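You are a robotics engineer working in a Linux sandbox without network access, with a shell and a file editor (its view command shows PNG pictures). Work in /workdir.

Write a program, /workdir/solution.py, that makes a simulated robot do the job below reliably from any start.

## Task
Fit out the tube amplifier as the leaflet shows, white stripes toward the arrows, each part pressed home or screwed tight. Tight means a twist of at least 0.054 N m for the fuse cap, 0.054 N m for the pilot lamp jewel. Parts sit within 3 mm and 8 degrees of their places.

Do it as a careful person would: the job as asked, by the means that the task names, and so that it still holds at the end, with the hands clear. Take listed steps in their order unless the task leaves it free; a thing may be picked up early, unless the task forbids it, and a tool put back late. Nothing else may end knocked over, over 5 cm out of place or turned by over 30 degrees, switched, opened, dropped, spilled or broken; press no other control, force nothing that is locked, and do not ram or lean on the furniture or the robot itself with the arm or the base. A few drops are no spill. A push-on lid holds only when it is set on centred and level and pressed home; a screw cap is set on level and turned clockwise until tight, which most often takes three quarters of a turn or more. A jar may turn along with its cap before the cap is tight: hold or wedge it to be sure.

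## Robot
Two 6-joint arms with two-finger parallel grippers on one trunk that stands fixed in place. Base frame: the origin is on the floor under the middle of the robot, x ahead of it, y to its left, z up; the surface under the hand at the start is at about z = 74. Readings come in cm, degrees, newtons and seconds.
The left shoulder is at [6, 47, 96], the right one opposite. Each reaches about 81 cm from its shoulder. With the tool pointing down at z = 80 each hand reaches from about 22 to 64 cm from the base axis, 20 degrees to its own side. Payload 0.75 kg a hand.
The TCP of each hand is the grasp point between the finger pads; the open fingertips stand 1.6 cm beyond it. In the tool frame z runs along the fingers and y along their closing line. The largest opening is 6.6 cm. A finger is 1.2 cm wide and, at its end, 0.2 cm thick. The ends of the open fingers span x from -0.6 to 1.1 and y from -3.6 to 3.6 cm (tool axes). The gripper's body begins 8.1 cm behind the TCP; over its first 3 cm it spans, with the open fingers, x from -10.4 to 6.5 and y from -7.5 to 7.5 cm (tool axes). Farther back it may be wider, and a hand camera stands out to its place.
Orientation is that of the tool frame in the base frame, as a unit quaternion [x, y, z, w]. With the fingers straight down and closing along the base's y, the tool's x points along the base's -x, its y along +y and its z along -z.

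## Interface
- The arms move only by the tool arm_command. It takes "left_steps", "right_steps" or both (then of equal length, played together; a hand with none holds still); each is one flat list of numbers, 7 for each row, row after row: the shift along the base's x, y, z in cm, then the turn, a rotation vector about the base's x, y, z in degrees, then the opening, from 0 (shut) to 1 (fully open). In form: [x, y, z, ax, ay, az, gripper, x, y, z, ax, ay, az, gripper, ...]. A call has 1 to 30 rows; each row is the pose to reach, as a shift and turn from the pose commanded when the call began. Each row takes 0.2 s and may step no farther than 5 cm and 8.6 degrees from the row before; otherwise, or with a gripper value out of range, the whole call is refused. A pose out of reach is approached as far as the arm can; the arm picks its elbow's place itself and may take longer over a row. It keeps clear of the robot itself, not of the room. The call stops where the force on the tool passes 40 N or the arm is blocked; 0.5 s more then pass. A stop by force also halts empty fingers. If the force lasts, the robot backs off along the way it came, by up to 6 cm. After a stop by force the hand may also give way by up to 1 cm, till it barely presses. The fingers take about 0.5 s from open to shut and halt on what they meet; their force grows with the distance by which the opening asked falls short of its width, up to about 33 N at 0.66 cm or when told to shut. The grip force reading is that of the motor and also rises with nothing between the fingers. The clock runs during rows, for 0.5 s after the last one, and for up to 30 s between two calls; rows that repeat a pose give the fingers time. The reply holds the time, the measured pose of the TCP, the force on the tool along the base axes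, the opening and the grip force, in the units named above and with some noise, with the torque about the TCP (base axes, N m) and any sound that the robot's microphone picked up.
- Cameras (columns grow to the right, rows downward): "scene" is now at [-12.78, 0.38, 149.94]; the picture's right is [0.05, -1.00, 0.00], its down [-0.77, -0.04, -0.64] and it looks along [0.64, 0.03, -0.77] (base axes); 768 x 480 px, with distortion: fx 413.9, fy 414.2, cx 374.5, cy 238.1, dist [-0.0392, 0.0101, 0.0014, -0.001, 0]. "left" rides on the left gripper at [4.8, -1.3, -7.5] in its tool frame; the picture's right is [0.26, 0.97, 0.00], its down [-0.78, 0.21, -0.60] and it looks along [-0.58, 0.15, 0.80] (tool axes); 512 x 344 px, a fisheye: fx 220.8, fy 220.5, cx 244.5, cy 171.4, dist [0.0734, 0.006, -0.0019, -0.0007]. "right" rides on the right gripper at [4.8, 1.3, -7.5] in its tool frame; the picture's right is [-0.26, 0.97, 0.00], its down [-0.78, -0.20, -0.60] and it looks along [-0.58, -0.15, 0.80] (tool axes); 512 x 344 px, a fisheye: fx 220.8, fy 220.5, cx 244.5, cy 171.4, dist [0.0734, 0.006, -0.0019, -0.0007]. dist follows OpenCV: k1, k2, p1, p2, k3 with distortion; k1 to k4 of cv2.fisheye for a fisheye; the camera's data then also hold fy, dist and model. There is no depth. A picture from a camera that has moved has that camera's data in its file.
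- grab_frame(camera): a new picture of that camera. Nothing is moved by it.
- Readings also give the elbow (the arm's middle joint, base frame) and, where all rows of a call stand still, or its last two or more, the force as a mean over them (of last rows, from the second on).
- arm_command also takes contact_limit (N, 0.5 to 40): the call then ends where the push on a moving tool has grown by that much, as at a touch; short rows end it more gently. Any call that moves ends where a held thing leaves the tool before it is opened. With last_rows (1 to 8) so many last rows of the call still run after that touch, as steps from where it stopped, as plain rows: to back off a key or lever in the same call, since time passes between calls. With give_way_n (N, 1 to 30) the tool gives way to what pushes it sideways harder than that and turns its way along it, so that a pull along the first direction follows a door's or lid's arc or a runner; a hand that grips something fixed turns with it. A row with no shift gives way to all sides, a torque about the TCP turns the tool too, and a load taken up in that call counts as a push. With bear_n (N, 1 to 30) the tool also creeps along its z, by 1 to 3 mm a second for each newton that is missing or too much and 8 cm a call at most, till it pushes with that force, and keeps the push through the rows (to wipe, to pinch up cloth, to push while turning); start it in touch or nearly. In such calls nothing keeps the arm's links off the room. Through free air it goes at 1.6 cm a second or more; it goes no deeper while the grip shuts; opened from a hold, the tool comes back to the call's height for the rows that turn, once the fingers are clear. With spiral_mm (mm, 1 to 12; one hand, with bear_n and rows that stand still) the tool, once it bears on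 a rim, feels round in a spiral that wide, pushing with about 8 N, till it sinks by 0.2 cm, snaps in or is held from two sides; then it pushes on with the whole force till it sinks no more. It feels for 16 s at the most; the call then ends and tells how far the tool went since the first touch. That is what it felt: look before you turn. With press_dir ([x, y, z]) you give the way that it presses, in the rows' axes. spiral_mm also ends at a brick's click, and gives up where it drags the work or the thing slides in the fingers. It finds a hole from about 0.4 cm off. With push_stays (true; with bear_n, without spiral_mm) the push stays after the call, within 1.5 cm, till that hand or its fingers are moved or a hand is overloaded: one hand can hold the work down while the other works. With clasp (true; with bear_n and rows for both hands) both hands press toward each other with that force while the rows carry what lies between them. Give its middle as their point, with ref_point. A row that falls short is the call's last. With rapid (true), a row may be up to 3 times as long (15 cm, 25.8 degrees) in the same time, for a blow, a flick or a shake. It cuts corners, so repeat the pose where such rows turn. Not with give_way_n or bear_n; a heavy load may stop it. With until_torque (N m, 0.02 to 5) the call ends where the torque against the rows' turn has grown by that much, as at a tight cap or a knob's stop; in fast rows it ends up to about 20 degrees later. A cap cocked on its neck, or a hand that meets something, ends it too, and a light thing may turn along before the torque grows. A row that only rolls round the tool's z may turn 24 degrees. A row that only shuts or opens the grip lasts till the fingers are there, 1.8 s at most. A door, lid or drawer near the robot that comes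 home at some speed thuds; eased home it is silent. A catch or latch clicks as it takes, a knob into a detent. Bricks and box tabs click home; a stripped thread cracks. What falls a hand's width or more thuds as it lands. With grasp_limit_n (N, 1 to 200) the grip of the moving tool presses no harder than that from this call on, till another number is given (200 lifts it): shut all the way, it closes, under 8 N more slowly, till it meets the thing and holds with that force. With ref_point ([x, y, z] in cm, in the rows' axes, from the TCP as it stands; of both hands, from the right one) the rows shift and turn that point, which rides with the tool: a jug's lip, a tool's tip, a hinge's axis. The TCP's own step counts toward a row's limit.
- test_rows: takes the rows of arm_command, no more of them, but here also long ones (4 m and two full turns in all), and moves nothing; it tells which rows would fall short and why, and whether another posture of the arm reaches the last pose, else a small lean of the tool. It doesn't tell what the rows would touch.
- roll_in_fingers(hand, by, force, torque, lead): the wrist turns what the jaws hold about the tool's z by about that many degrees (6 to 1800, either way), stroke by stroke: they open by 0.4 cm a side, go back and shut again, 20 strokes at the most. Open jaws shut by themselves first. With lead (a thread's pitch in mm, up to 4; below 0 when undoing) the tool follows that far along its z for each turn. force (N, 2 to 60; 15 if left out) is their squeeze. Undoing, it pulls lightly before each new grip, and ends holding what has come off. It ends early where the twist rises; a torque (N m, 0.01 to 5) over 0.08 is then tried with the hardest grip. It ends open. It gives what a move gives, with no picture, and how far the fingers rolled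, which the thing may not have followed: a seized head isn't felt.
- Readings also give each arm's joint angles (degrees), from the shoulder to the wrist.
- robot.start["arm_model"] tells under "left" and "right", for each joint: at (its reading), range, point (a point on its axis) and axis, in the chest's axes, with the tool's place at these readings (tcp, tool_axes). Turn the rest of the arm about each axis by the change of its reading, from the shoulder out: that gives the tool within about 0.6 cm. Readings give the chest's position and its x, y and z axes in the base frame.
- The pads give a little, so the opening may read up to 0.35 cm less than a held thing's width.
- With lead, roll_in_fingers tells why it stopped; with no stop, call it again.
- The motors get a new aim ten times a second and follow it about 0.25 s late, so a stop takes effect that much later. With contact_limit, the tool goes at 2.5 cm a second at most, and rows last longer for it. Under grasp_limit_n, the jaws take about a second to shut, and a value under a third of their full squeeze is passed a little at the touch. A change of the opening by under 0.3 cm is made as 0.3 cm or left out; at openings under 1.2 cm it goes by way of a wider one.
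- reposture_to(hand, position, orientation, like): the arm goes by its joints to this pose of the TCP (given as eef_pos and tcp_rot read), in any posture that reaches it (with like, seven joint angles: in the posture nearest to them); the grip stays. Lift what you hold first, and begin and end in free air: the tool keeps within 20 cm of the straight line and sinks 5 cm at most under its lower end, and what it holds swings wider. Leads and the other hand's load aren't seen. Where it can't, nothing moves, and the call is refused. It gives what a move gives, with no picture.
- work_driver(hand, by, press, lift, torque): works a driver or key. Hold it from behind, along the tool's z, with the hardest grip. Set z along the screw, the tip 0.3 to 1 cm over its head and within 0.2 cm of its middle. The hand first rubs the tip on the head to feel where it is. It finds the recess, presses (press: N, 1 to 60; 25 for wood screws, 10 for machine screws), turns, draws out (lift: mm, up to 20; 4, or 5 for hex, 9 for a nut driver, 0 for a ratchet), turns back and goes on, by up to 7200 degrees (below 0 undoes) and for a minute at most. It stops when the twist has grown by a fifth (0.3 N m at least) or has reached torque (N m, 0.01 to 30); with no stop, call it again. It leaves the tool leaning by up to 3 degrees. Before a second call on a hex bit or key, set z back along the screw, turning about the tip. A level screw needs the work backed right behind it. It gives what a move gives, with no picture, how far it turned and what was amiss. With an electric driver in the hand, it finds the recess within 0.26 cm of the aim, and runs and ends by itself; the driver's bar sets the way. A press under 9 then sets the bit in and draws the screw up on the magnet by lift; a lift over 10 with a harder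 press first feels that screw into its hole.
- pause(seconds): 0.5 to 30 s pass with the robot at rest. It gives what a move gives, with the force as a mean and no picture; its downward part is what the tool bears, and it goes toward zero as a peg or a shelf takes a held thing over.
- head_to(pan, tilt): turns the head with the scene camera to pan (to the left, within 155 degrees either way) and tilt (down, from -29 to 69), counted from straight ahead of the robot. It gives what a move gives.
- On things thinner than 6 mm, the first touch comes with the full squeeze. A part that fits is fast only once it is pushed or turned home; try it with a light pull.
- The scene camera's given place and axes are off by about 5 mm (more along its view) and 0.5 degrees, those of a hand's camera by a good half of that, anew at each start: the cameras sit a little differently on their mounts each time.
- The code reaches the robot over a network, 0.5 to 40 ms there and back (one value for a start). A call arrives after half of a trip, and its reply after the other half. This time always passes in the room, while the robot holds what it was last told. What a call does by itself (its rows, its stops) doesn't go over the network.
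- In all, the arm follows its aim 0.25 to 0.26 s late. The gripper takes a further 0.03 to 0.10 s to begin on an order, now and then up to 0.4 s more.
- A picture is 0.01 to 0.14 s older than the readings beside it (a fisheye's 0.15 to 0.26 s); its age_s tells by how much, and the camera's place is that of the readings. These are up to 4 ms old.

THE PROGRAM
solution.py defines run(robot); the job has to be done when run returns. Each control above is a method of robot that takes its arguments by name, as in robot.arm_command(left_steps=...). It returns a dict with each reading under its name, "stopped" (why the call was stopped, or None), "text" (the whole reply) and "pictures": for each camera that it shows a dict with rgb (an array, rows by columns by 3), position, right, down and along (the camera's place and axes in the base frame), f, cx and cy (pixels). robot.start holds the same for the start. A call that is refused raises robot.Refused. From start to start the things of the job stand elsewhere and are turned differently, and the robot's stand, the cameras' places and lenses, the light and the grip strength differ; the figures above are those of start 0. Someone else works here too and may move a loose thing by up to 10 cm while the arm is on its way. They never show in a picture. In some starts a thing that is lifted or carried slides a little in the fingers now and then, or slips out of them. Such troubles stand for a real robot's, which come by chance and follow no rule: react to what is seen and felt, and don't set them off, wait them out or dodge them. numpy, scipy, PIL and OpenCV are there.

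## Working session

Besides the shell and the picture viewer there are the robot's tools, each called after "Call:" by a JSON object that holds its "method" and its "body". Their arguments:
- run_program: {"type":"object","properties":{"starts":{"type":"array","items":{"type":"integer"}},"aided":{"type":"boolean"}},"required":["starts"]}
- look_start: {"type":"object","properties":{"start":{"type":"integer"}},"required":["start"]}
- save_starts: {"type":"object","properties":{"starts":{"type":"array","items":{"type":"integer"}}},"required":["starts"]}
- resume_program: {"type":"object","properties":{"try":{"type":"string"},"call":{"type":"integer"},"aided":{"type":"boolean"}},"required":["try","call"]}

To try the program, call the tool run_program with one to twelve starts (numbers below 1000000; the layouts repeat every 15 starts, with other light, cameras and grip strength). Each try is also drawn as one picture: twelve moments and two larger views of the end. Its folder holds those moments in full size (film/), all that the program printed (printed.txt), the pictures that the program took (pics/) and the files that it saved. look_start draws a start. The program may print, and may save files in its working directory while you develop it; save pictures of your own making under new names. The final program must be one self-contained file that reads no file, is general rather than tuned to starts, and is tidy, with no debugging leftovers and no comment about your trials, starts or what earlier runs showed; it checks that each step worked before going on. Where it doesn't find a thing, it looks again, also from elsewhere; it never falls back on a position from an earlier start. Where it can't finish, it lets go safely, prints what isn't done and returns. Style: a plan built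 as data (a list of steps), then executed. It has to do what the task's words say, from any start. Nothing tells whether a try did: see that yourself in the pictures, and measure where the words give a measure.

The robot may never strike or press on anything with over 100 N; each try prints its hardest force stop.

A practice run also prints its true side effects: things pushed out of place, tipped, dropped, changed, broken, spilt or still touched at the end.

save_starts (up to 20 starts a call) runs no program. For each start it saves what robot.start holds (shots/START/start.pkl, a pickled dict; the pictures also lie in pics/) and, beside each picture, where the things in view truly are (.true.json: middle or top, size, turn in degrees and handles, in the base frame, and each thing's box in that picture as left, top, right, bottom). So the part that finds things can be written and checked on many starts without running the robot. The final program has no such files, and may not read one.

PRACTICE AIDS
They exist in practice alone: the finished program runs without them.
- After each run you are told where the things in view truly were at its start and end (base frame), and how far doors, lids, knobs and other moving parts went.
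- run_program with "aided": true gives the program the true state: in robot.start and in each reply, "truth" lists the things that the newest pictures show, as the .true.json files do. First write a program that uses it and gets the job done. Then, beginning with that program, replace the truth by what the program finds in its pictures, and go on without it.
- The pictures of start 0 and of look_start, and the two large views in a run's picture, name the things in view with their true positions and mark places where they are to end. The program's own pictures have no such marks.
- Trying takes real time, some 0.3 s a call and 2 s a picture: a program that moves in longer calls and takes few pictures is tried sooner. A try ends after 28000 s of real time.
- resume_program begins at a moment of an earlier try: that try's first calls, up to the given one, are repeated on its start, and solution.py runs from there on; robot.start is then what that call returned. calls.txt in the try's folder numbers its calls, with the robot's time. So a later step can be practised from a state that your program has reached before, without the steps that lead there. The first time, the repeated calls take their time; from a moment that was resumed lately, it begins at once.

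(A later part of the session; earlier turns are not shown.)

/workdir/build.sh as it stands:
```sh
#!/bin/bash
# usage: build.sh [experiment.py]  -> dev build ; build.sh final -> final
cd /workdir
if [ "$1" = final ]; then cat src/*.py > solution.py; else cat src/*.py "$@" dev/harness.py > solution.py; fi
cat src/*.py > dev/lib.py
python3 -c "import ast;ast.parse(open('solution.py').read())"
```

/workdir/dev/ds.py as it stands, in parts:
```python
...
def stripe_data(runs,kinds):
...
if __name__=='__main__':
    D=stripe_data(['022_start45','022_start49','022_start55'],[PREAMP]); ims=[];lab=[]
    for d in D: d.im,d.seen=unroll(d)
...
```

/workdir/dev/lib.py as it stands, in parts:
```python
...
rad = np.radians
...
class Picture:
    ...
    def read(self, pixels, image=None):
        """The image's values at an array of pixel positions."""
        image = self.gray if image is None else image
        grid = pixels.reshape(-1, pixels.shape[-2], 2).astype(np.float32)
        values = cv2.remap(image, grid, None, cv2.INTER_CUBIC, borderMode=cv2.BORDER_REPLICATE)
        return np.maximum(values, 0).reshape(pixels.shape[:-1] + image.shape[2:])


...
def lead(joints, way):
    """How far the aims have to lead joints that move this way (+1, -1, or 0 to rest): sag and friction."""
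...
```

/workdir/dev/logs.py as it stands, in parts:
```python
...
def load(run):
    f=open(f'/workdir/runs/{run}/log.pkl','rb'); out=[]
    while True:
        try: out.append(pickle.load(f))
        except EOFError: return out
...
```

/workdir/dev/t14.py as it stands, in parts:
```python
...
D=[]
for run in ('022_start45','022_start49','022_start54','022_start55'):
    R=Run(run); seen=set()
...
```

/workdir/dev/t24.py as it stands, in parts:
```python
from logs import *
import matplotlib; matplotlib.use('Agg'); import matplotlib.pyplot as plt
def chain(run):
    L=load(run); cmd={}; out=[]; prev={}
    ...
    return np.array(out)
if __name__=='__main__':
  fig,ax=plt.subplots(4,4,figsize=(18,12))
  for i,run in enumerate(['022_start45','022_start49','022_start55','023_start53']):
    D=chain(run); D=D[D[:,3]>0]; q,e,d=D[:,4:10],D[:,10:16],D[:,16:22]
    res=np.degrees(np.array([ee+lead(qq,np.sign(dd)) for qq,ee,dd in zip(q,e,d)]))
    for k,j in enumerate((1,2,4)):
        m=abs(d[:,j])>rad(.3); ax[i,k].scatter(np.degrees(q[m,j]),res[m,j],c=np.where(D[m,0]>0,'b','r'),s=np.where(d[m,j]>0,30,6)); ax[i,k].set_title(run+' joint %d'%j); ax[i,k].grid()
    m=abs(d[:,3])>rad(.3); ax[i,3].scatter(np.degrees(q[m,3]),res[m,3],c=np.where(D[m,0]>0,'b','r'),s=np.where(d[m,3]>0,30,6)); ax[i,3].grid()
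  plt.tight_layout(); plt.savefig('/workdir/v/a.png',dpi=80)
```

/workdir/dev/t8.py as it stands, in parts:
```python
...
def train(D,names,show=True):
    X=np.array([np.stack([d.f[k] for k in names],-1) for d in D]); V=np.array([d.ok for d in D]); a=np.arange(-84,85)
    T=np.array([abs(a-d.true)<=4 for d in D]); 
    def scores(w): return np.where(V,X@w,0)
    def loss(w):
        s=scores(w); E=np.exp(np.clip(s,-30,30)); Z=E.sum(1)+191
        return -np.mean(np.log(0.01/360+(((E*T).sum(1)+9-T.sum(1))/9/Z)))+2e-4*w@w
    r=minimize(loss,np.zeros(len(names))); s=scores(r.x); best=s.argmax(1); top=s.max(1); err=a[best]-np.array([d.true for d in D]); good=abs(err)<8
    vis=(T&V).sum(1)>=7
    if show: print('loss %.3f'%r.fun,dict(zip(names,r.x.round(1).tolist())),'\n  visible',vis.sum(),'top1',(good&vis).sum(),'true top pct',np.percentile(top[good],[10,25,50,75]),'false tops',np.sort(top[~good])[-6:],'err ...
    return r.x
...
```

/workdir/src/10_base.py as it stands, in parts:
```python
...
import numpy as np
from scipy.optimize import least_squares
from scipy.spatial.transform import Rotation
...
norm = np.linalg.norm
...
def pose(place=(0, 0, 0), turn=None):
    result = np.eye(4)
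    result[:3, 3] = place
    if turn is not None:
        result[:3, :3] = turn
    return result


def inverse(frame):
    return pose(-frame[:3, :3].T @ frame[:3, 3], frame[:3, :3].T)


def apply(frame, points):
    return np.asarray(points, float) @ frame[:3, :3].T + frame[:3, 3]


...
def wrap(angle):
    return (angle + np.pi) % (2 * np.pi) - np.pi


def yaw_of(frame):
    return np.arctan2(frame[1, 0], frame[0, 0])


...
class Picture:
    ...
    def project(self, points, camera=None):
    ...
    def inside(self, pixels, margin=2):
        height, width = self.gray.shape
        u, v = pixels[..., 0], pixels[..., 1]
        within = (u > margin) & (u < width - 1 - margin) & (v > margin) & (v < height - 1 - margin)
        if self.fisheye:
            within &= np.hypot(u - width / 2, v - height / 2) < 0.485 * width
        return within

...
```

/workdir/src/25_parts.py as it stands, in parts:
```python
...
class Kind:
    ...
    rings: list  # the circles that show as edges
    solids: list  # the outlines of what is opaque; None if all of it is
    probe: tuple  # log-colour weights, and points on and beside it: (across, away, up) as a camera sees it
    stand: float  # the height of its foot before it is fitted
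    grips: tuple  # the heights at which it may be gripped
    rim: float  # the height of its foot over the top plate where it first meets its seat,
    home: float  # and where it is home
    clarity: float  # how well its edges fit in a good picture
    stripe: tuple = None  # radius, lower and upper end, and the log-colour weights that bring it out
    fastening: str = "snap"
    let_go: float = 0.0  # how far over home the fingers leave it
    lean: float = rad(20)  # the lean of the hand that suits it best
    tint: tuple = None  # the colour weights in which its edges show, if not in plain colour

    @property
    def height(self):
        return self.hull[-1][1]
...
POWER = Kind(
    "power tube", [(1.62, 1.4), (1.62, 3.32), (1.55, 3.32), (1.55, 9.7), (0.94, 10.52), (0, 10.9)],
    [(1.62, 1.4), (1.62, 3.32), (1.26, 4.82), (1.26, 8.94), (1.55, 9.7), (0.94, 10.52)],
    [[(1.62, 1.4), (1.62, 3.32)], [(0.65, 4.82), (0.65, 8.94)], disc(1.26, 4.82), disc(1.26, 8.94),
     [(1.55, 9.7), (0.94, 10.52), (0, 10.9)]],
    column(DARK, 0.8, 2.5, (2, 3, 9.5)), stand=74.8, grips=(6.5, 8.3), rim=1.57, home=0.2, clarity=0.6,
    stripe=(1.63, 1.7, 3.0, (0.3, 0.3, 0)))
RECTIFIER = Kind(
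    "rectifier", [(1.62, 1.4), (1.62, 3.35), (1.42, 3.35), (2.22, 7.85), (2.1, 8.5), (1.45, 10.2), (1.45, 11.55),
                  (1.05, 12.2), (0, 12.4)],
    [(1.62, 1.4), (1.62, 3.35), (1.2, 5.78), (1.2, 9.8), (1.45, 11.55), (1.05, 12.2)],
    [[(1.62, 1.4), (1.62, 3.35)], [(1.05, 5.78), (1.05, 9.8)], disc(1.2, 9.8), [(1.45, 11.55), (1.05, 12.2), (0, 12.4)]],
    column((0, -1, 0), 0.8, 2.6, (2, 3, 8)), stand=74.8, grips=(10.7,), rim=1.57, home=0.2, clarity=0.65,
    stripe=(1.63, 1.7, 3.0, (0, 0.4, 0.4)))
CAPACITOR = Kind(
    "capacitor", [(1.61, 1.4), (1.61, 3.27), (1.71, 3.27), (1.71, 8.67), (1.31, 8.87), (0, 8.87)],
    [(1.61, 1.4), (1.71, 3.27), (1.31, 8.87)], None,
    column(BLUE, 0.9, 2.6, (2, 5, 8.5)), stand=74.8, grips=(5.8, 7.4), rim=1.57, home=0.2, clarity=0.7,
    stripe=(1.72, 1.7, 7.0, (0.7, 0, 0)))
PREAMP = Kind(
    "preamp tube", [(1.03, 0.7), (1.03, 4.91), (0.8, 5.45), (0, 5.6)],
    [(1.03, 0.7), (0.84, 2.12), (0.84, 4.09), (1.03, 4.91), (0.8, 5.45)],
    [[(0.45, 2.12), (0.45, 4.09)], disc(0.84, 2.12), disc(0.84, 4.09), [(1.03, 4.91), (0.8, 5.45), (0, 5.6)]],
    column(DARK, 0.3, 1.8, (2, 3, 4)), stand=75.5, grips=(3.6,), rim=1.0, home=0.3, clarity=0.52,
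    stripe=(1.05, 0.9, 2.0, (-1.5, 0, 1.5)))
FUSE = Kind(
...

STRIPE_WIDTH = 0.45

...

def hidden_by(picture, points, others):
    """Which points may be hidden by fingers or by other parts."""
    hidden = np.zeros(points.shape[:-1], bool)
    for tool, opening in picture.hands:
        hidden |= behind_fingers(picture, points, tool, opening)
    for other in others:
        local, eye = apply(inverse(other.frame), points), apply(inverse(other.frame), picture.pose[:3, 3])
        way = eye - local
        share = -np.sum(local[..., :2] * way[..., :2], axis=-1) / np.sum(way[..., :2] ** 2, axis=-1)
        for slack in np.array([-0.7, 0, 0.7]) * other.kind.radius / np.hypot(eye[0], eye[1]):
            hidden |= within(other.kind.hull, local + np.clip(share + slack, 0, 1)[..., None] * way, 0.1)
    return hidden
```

View /workdir/v/a.png

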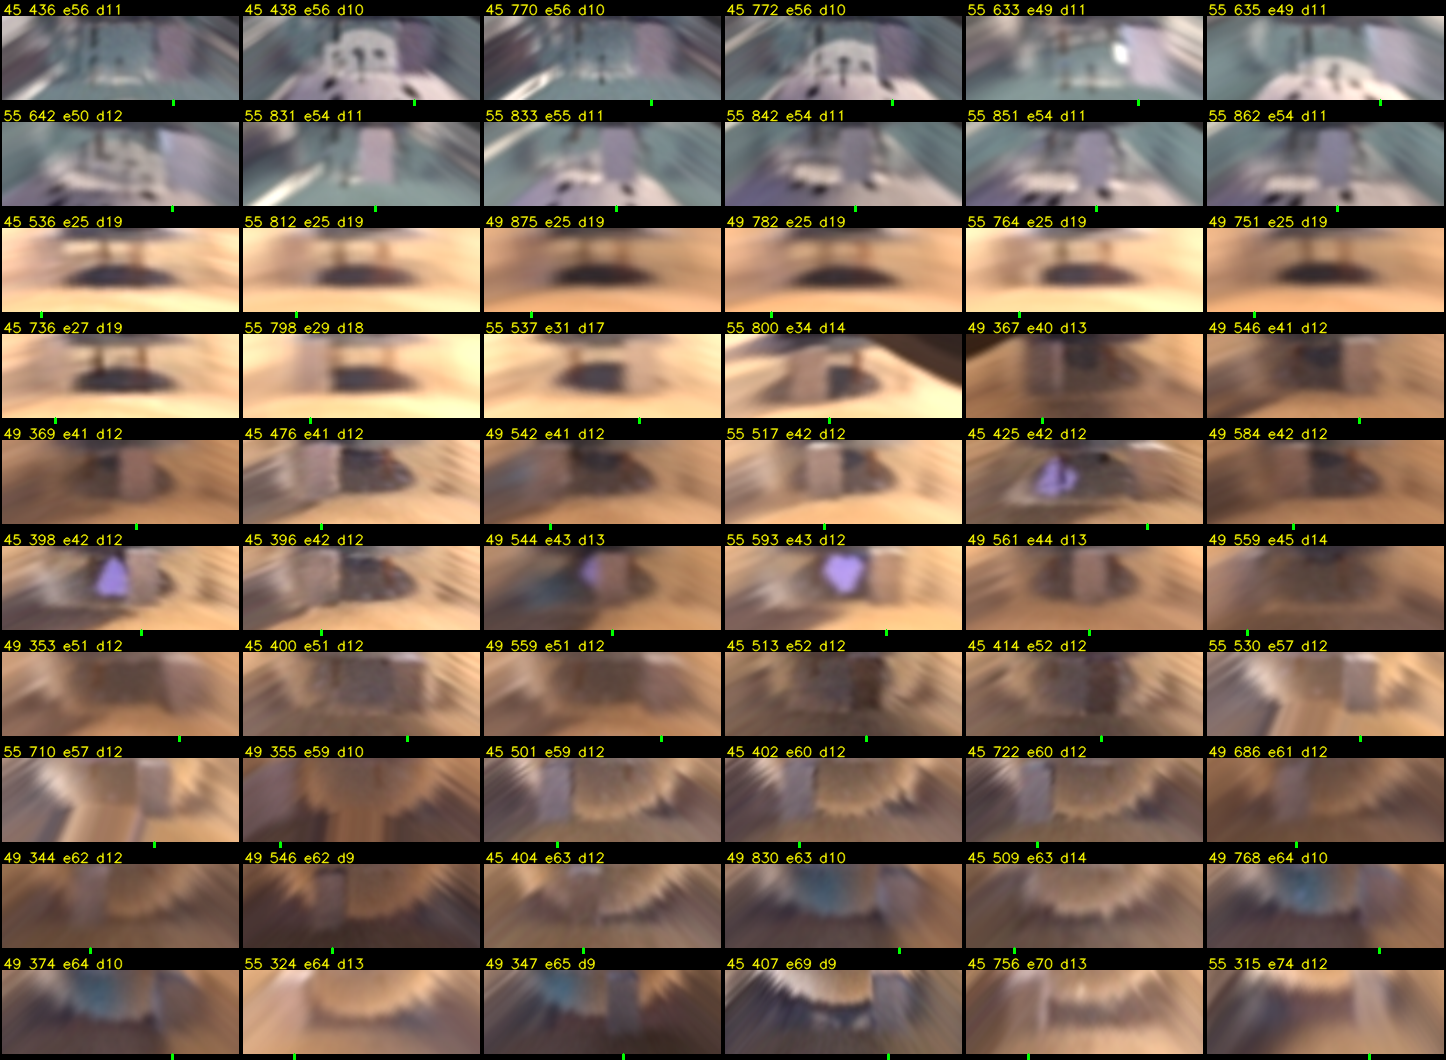

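```bash
cd /workdir; python3 - <<'E'
s=open('dev/t24.py').read().replace("import matplotlib; matplotlib.use('Agg'); import matplotlib.pyplot as plt\n","")
s=s[:s.index("if __name__")]+'''if __name__=='__main__':
  for run in sys.argv[1:]:
    D=chain(run); D=D[D[:,3]>0]; q,e,d=D[:,4:10],D[:,10:16],D[:,16:22]
    res=np.degrees(np.array([ee+lead(qq,np.sign(dd)) for qq,ee,dd in zip(q,e,d)])); res[abs(d)<rad(.3)]=np.nan
    print(run,'stops',[(n,[k[0] for k in kw if 'steps' in k]) for n,nm,kw,r in load(run) if nm=='arm_command' and r['stopped']])
    import warnings; warnings.simplefilter('ignore')
    for s in (1,0):
      for lo in range(0,1200,200):
        m=(D[:,0]==s)&(D[:,1]>=lo)&(D[:,1]<lo+200)
        if m.sum()>3: print('  ','RL'[s],lo,m.sum(),np.nanmedian(res[m],0),np.nanstd(res[m],0))
'''
open('dev/t24.py','w').write(s)
E
cd dev; python3 t24.py 022_start45 022_start49 023_start53
```

```text
022_start45 stops [(211, ['r'])]
   L 0 41 [ 0.09  0.03 -0.06 -0.03  0.01  0.04] [0.11 0.49 0.39 0.25 0.31 0.28]
   L 200 4 [ 0.1  -0.24 -0.09  0.26  0.45 -0.33] [0.03 0.93 0.31 0.7  0.3  0.69]
   L 400 53 [ 0.06 -0.   -0.32 -0.05  0.1   0.01] [0.1  0.9  0.58 0.41 0.45 0.39]
   L 600 26 [ 0.14 -0.21 -0.28 -0.09  0.27  0.02] [0.12 0.86 0.31 0.57 0.34 0.54]
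   R 0 15 [-0.02 -0.08  0.13 -0.05 -0.09 -0.06] [0.07 0.48 0.52 0.19 0.42 0.22]
   R 200 48 [ 0.1  -1.95  0.35 -0.26 -0.68  0.15] [0.21 0.69 1.34 0.56 0.91 0.46]
022_start49 stops []
   L 0 41 [ 0.03 -0.1   0.16 -0.05 -0.22  0.12] [0.2  0.83 0.43 0.25 0.29 0.27]
   L 200 33 [ 0.07  0.01  0.   -0.12 -0.02  0.19] [0.09 0.89 0.47 0.39 0.24 0.44]
   L 400 28 [ 0.05  0.17 -0.3   0.04 -0.01  0.08] [0.06 0.8  0.4  0.25 0.25 0.25]
   L 600 50 [-0.02  0.24 -0.33 -0.12  0.01  0.11] [0.11 0.82 0.43 0.28 0.27 0.28]
   L 800 64 [-0.03  0.13  0.01  0.01 -0.17 -0.01] [0.18 0.66 0.45 0.27 0.3  0.36]
   L 1000 16 [-0.15 -0.    0.39  0.05 -0.35 -0.06] [0.14 0.22 0.39 0.12 0.23 0.21]
   R 0 13 [ 0.04 -0.    0.07 -0.07 -0.06  0.01] [0.07 0.53 0.33 0.31 0.19 0.37]
   R 200 28 [-0.09 -0.    0.08  0.01 -0.1   0.08] [0.1  0.7  0.22 0.22 0.21 0.3 ]
   R 600 4 [nan nan nan nan nan nan] [nan nan nan nan nan nan]
   R 800 19 [-0.01 -0.04  0.08 -0.15 -0.3  -0.03] [0.   0.18 0.22 0.13 0.25 0.12]
   R 1000 27 [-0.12  0.06  0.02  0.09 -0.2  -0.12] [0.11 0.55 0.25 0.09 0.29 0.15]
023_start53 stops [(379, ['l']), (397, ['l'])]
   L 0 9 [ 0.06 -0.04 -0.07 -0.1   0.09  0.09] [0.07 0.36 0.39 0.15 0.24 0.14]
   L 200 25 [-0.11  0.09 -0.16 -0.43  0.02 -0.08] [0.04 0.08 1.32 0.25 1.19 0.37]
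   L 400 4 [-0.14  0.35 -1.06 -0.74 -0.34  0.39] [0.48 1.02 0.85 0.42 1.36 0.97]
   R 0 63 [ 0.05  0.01 -0.01  0.04 -0.16  0.08] [0.08 0.18 0.25 0.27 0.22 0.32]
   R 200 19 [ 0.1  -0.07 -0.09  0.12  0.03 -0.01] [0.08 0.08 0.17 0.33 0.2  0.31]
```

```bash
cd /workdir
python3 - <<'E'
s=open('src/25_parts.py').read()
a=s.index('STRIPE_WIDTH = 0.45'); b=s.index('def hidden_by')
new='''STRIPE_WIDTH = 0.41
STRIPE_WEIGHTS = np.array([8.0, -10.3, -4.7, 5.0, 0.0, -6.6])


def stripe_signs(kind, frame, picture, others):
    """What speaks for and against the stripe at each degree round a part, counted from -y; 0 where unseen."""
    radius, low, high = kind.stripe
    angles, heights = np.meshgrid(rad(np.arange(-90, 270)), np.r_[low - 0.4, np.linspace(low, high, 12), high + 0.35])
    points = apply(frame, np.stack([radius * np.cos(angles), radius * np.sin(angles), heights], -1))
    pixels, eye = picture.project(points), apply(inverse(frame), picture.pose[:3, 3])
    seen = (picture.inside(pixels) & ~hidden_by(picture, points, others)
            & (np.cos(angles) * eye[0] + np.sin(angles) * eye[1] > max(radius, 0.1 * norm(eye[:2]))))[1:-1]
    whole = np.log(picture.read(pixels, picture.rgb) + 12)
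    shade, half = whole[1:-1], np.degrees(STRIPE_WIDTH / 2 / radius)

    def at(values, *shares):
        return np.array([np.roll(values, -round(share * half), axis=1) for share in shares])

    rows = at(seen, -1.3, 0, 1.3).all(axis=0)

    def mean(values):
        return np.einsum("srd...,rd->d...", values, rows / np.maximum(rows.sum(axis=0), 1)) / len(values)

    def unlike(colours, scale):
        return 1 - scale ** 2 / (np.sum((colours - paint) ** 2, axis=-1) + scale ** 2)

    across, along = (np.sum((step * gaussian_filter(shade, (0.8, half / 8, 0), order, mode="nearest")) ** 2, axis=-1)
                     for order, step in (((0, 1, 0), half), ((1, 0, 0), 5.5 * STRIPE_WIDTH / (high - low))))
    total = across + along + 0.09 ** 2
    paint = mean(at(shade, -0.55, 0, 0.55))
    rises = [np.mean(paint - mean(at(shade, share)), axis=-1) for share in (-1.5, 1.5)]
    signs = [2 * mean(at(across / total, -1, 1)), mean(at((across + along) / total, -0.4, 0, 0.4)),
             mean(unlike(at(shade, -0.55, 0, 0.55), 0.08)),
             2 * unlike(at(whole[[0, -1]], -0.5, 0, 0.5), 0.1).mean(axis=(0, 1)),
             np.tanh(np.minimum(*rises) / 0.6), np.ones(360)]
    return np.array(signs).T * (rows.sum(axis=0) >= 5)[:, None]


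'''
s=s[:a]+new+s[b:]
s=s.replace("stripe=(1.63, 1.7, 3.0, (0.3, 0.3, 0)))","stripe=(1.63, 1.7, 3.0))").replace("stripe=(1.63, 1.7, 3.0, (0, 0.4, 0.4)))","stripe=(1.63, 1.7, 3.0))").replace("stripe=(1.72, 1.7, 7.0, (0.7, 0, 0)))","stripe=(1.72, 1.7, 7.0))").replace("stripe=(1.05, 0.9, 2.0, (-1.5, 0, 1.5)))","stripe=(1.09, 0.95, 2.05))")
s=s.replace("# radius, lower and upper end, and the log-colour weights that bring it out","# radius, lower and upper end")
open('src/25_parts.py','w').write(s)
s=open('src/10_base.py').read().replace("from scipy.optimize","from scipy.ndimage import gaussian_filter, maximum_filter1d\nfrom scipy.optimize"); open('src/10_base.py','w').write(s)
E
cp solution.py /tmp/old_solution.py; ./build.sh final
cat > dev/t25.py <<'E'
from ds import *
import pickle
from scipy.optimize import minimize
def train(D,cols,show=True):
    X=np.array([d.X[:,cols] for d in D]); a=np.arange(360); true=np.array([d.true for d in D]); T=abs((a-true[:,None]+180)%360-180)<=4
    def loss(w):
        E=np.exp(np.clip(X@w,-30,30)); return -np.mean(np.log(0.01/360+(E*T).sum(1)/9/E.sum(1)))+2e-4*w@w
    r=minimize(loss,np.zeros(len(cols))); report(D,np.eye(D[0].X.shape[1])[:,cols]@r.x,r.fun); return r.x
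def report(D,w,l=0):
    s=np.array([d.X@w for d in D]); true=np.array([d.true for d in D]); top=s.max(1); err=(s.argmax(1)-true+180)%360-180; good=abs(err)<8
    vis=np.array([d.X[(round(d.true)+np.arange(-3,4))%360,-1].all() for d in D])
    print('loss %.3f'%l,w.round(1),'vis',vis.sum(),'top1',(good&vis).sum(),'true pct',np.percentile(top[good],[10,25,50,75]).round(1),'false',np.sort(top[~good])[-4:].round(1),'err %.1f sd %.1f'%(err[good].mean(),err[good].std()))
if __name__=='__main__':
    D=stripe_data(sys.argv[1:] or ['022_start45','022_start49','022_start55','022_start54'],[PREAMP,POWER,RECTIFIER,CAPACITOR])
    for d in D: d.X=stripe_signs(d.kind,d.frame,d.pic,d.others); d.true=np.degrees(wrap(d.yaw-yaw_of(d.frame))); d.pic=None; d.kind=d.kind.name; d.others=None
    pickle.dump(D,open('/tmp/D3.pkl','wb'))
    for sel in (['preamp tube'],['power tube'],['rectifier'],['capacitor'],['power tube','rectifier','capacitor']):
        E=[d for d in D if d.kind in sel]; print(sel,len(E)); train(E,[0,1,2,3,5]); train(E,[0,1,2,3,4,5]); train(E,[4,5])
    w=train(D,[0,1,2,3,4,5])
    for k in ('preamp tube','power tube','rectifier','capacitor'): report([d for d in D if d.kind==k],w)
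E
cd dev; time python3 t25.py
```

```text
['preamp tube'] 503
loss 4.968 [  7.2 -10.7  -4.    3.8   0.   -4. ] vis 221 top1 183 true pct [0.  3.3 4.8 6.5] false [6.5 8.4 8.7 9.4] err -0.2 sd 2.2
loss 4.968 [  7.2 -10.7  -4.    3.8  -0.   -4. ] vis 221 top1 183 true pct [0.  3.3 4.8 6.5] false [6.5 8.4 8.7 9.4] err -0.2 sd 2.2
loss 5.894 [0.  0.  0.  0.  2.9 1.1] vis 221 top1 69 true pct [0.  1.3 1.5 1.7] false [2.5 2.5 2.6 2.6] err -0.7 sd 2.8
['power tube'] 88
loss 3.746 [  9.4 -13.2   3.7  -2.3   0.   -0.9] vis 62 top1 57 true pct [ 4.8  6.8  9.1 10.3] false [3.7 3.8 4.  4.2] err 0.7 sd 2.0
loss 3.590 [ 5.6  1.5  1.9 -1.7  8.3 -4.3] vis 62 top1 58 true pct [ 2.8  9.9 12.3 13.1] false [3.1 3.2 3.3 3.4] err 0.9 sd 2.3
loss 3.886 [0.  0.  0.  0.  8.9 2. ] vis 62 top1 56 true pct [4.6 8.1 9.3 9.9] false [2.3 2.3 2.4 3.3] err 0.5 sd 2.5
['rectifier'] 13
loss 3.821 [ 10.5 -14.2   0.6  -0.7   0.   -5.6] vis 8 top1 8 true pct [5.8 7.2 7.9 8.2] false [0.8 0.9 1.5 2.7] err -1.4 sd 1.5
loss 3.781 [ 6.4 -6.9  2.1 -2.1  5.  -2.5] vis 8 top1 8 true pct [0.  0.  8.1 8.5] false [1.6] err -1.2 sd 1.6
loss 3.852 [ 0.   0.   0.   0.  10.1 -0.6] vis 8 top1 8 true pct [5.5 7.  8.4 8.5] false [0.1 0.2 1.6 1.8] err -1.7 sd 1.6
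['capacitor'] 16
loss 2.738 [  7.7 -11.8  -7.1   2.2   0.    2.1] vis 15 top1 15 true pct [ 7.2  8.7 11.1 14.3] false [2.9] err -0.4 sd 2.1
loss 2.685 [ 4.7 -4.6 -2.8  1.8  5.9 -1. ] vis 15 top1 15 true pct [ 7.8 10.  11.6 12.8] false [1.8] err -0.6 sd 2.4
loss 2.735 [ 0.   0.   0.   0.  11.6  3. ] vis 15 top1 15 true pct [ 7.5 10.4 11.5 13.1] false [2.] err -0.9 sd 2.6
['power tube', 'rectifier', 'capacitor'] 117
loss 3.650 [  9.3 -13.5   4.4  -1.6   0.   -2.2] vis 85 top1 78 true pct [ 5.8  7.1  9.1 10.1] false [3.7 4.  4.1 4.8] err 0.4 sd 2.0
loss 3.512 [ 5.7 -0.2  2.9 -1.7  7.2 -4.2] vis 85 top1 80 true pct [ 5.6 10.  11.1 11.8] false [3.2 3.4 3.6 4.6] err 0.5 sd 2.4
loss 3.745 [0.  0.  0.  0.  9.2 1.8] vis 85 top1 79 true pct [ 4.7  8.1  9.4 10. ] false [2.6 3.1 3.9 4.1] err -0.0 sd 2.6
loss 4.755 [  7.4 -10.3  -2.4   2.7   1.3  -3.6] vis 306 top1 259 true pct [1.5 3.8 5.6 8.3] false [6.2 7.8 8.  8.6] err -0.0 sd 2.1
loss 0.000 [  7.4 -10.3  -2.4   2.7   1.3  -3.6] vis 221 top1 180 true pct [0.  3.  4.7 6.4] false [6.2 7.8 8.  8.6] err -0.1 sd 2.1
loss 0.000 [  7.4 -10.3  -2.4   2.7   1.3  -3.6] vis 62 top1 56 true pct [ 6.9  8.  10.2 11.5] false [5.  5.1 5.3 5.4] err 0.4 sd 2.0
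loss 0.000 [  7.4 -10.3  -2.4   2.7   1.3  -3.6] vis 8 top1 8 true pct [10.8 11.3 11.9 12.1] false [3.8 4.6 5.4 5.5] err -1.5 sd 1.5
loss 0.000 [  7.4 -10.3  -2.4   2.7   1.3  -3.6] vis 15 top1 15 true pct [ 6.5  7.9  9.7 10.9] false [2.6] err -0.6 sd 2.6
real	0m18.653s
user	0m17.285s
sys	0m1.041s
```

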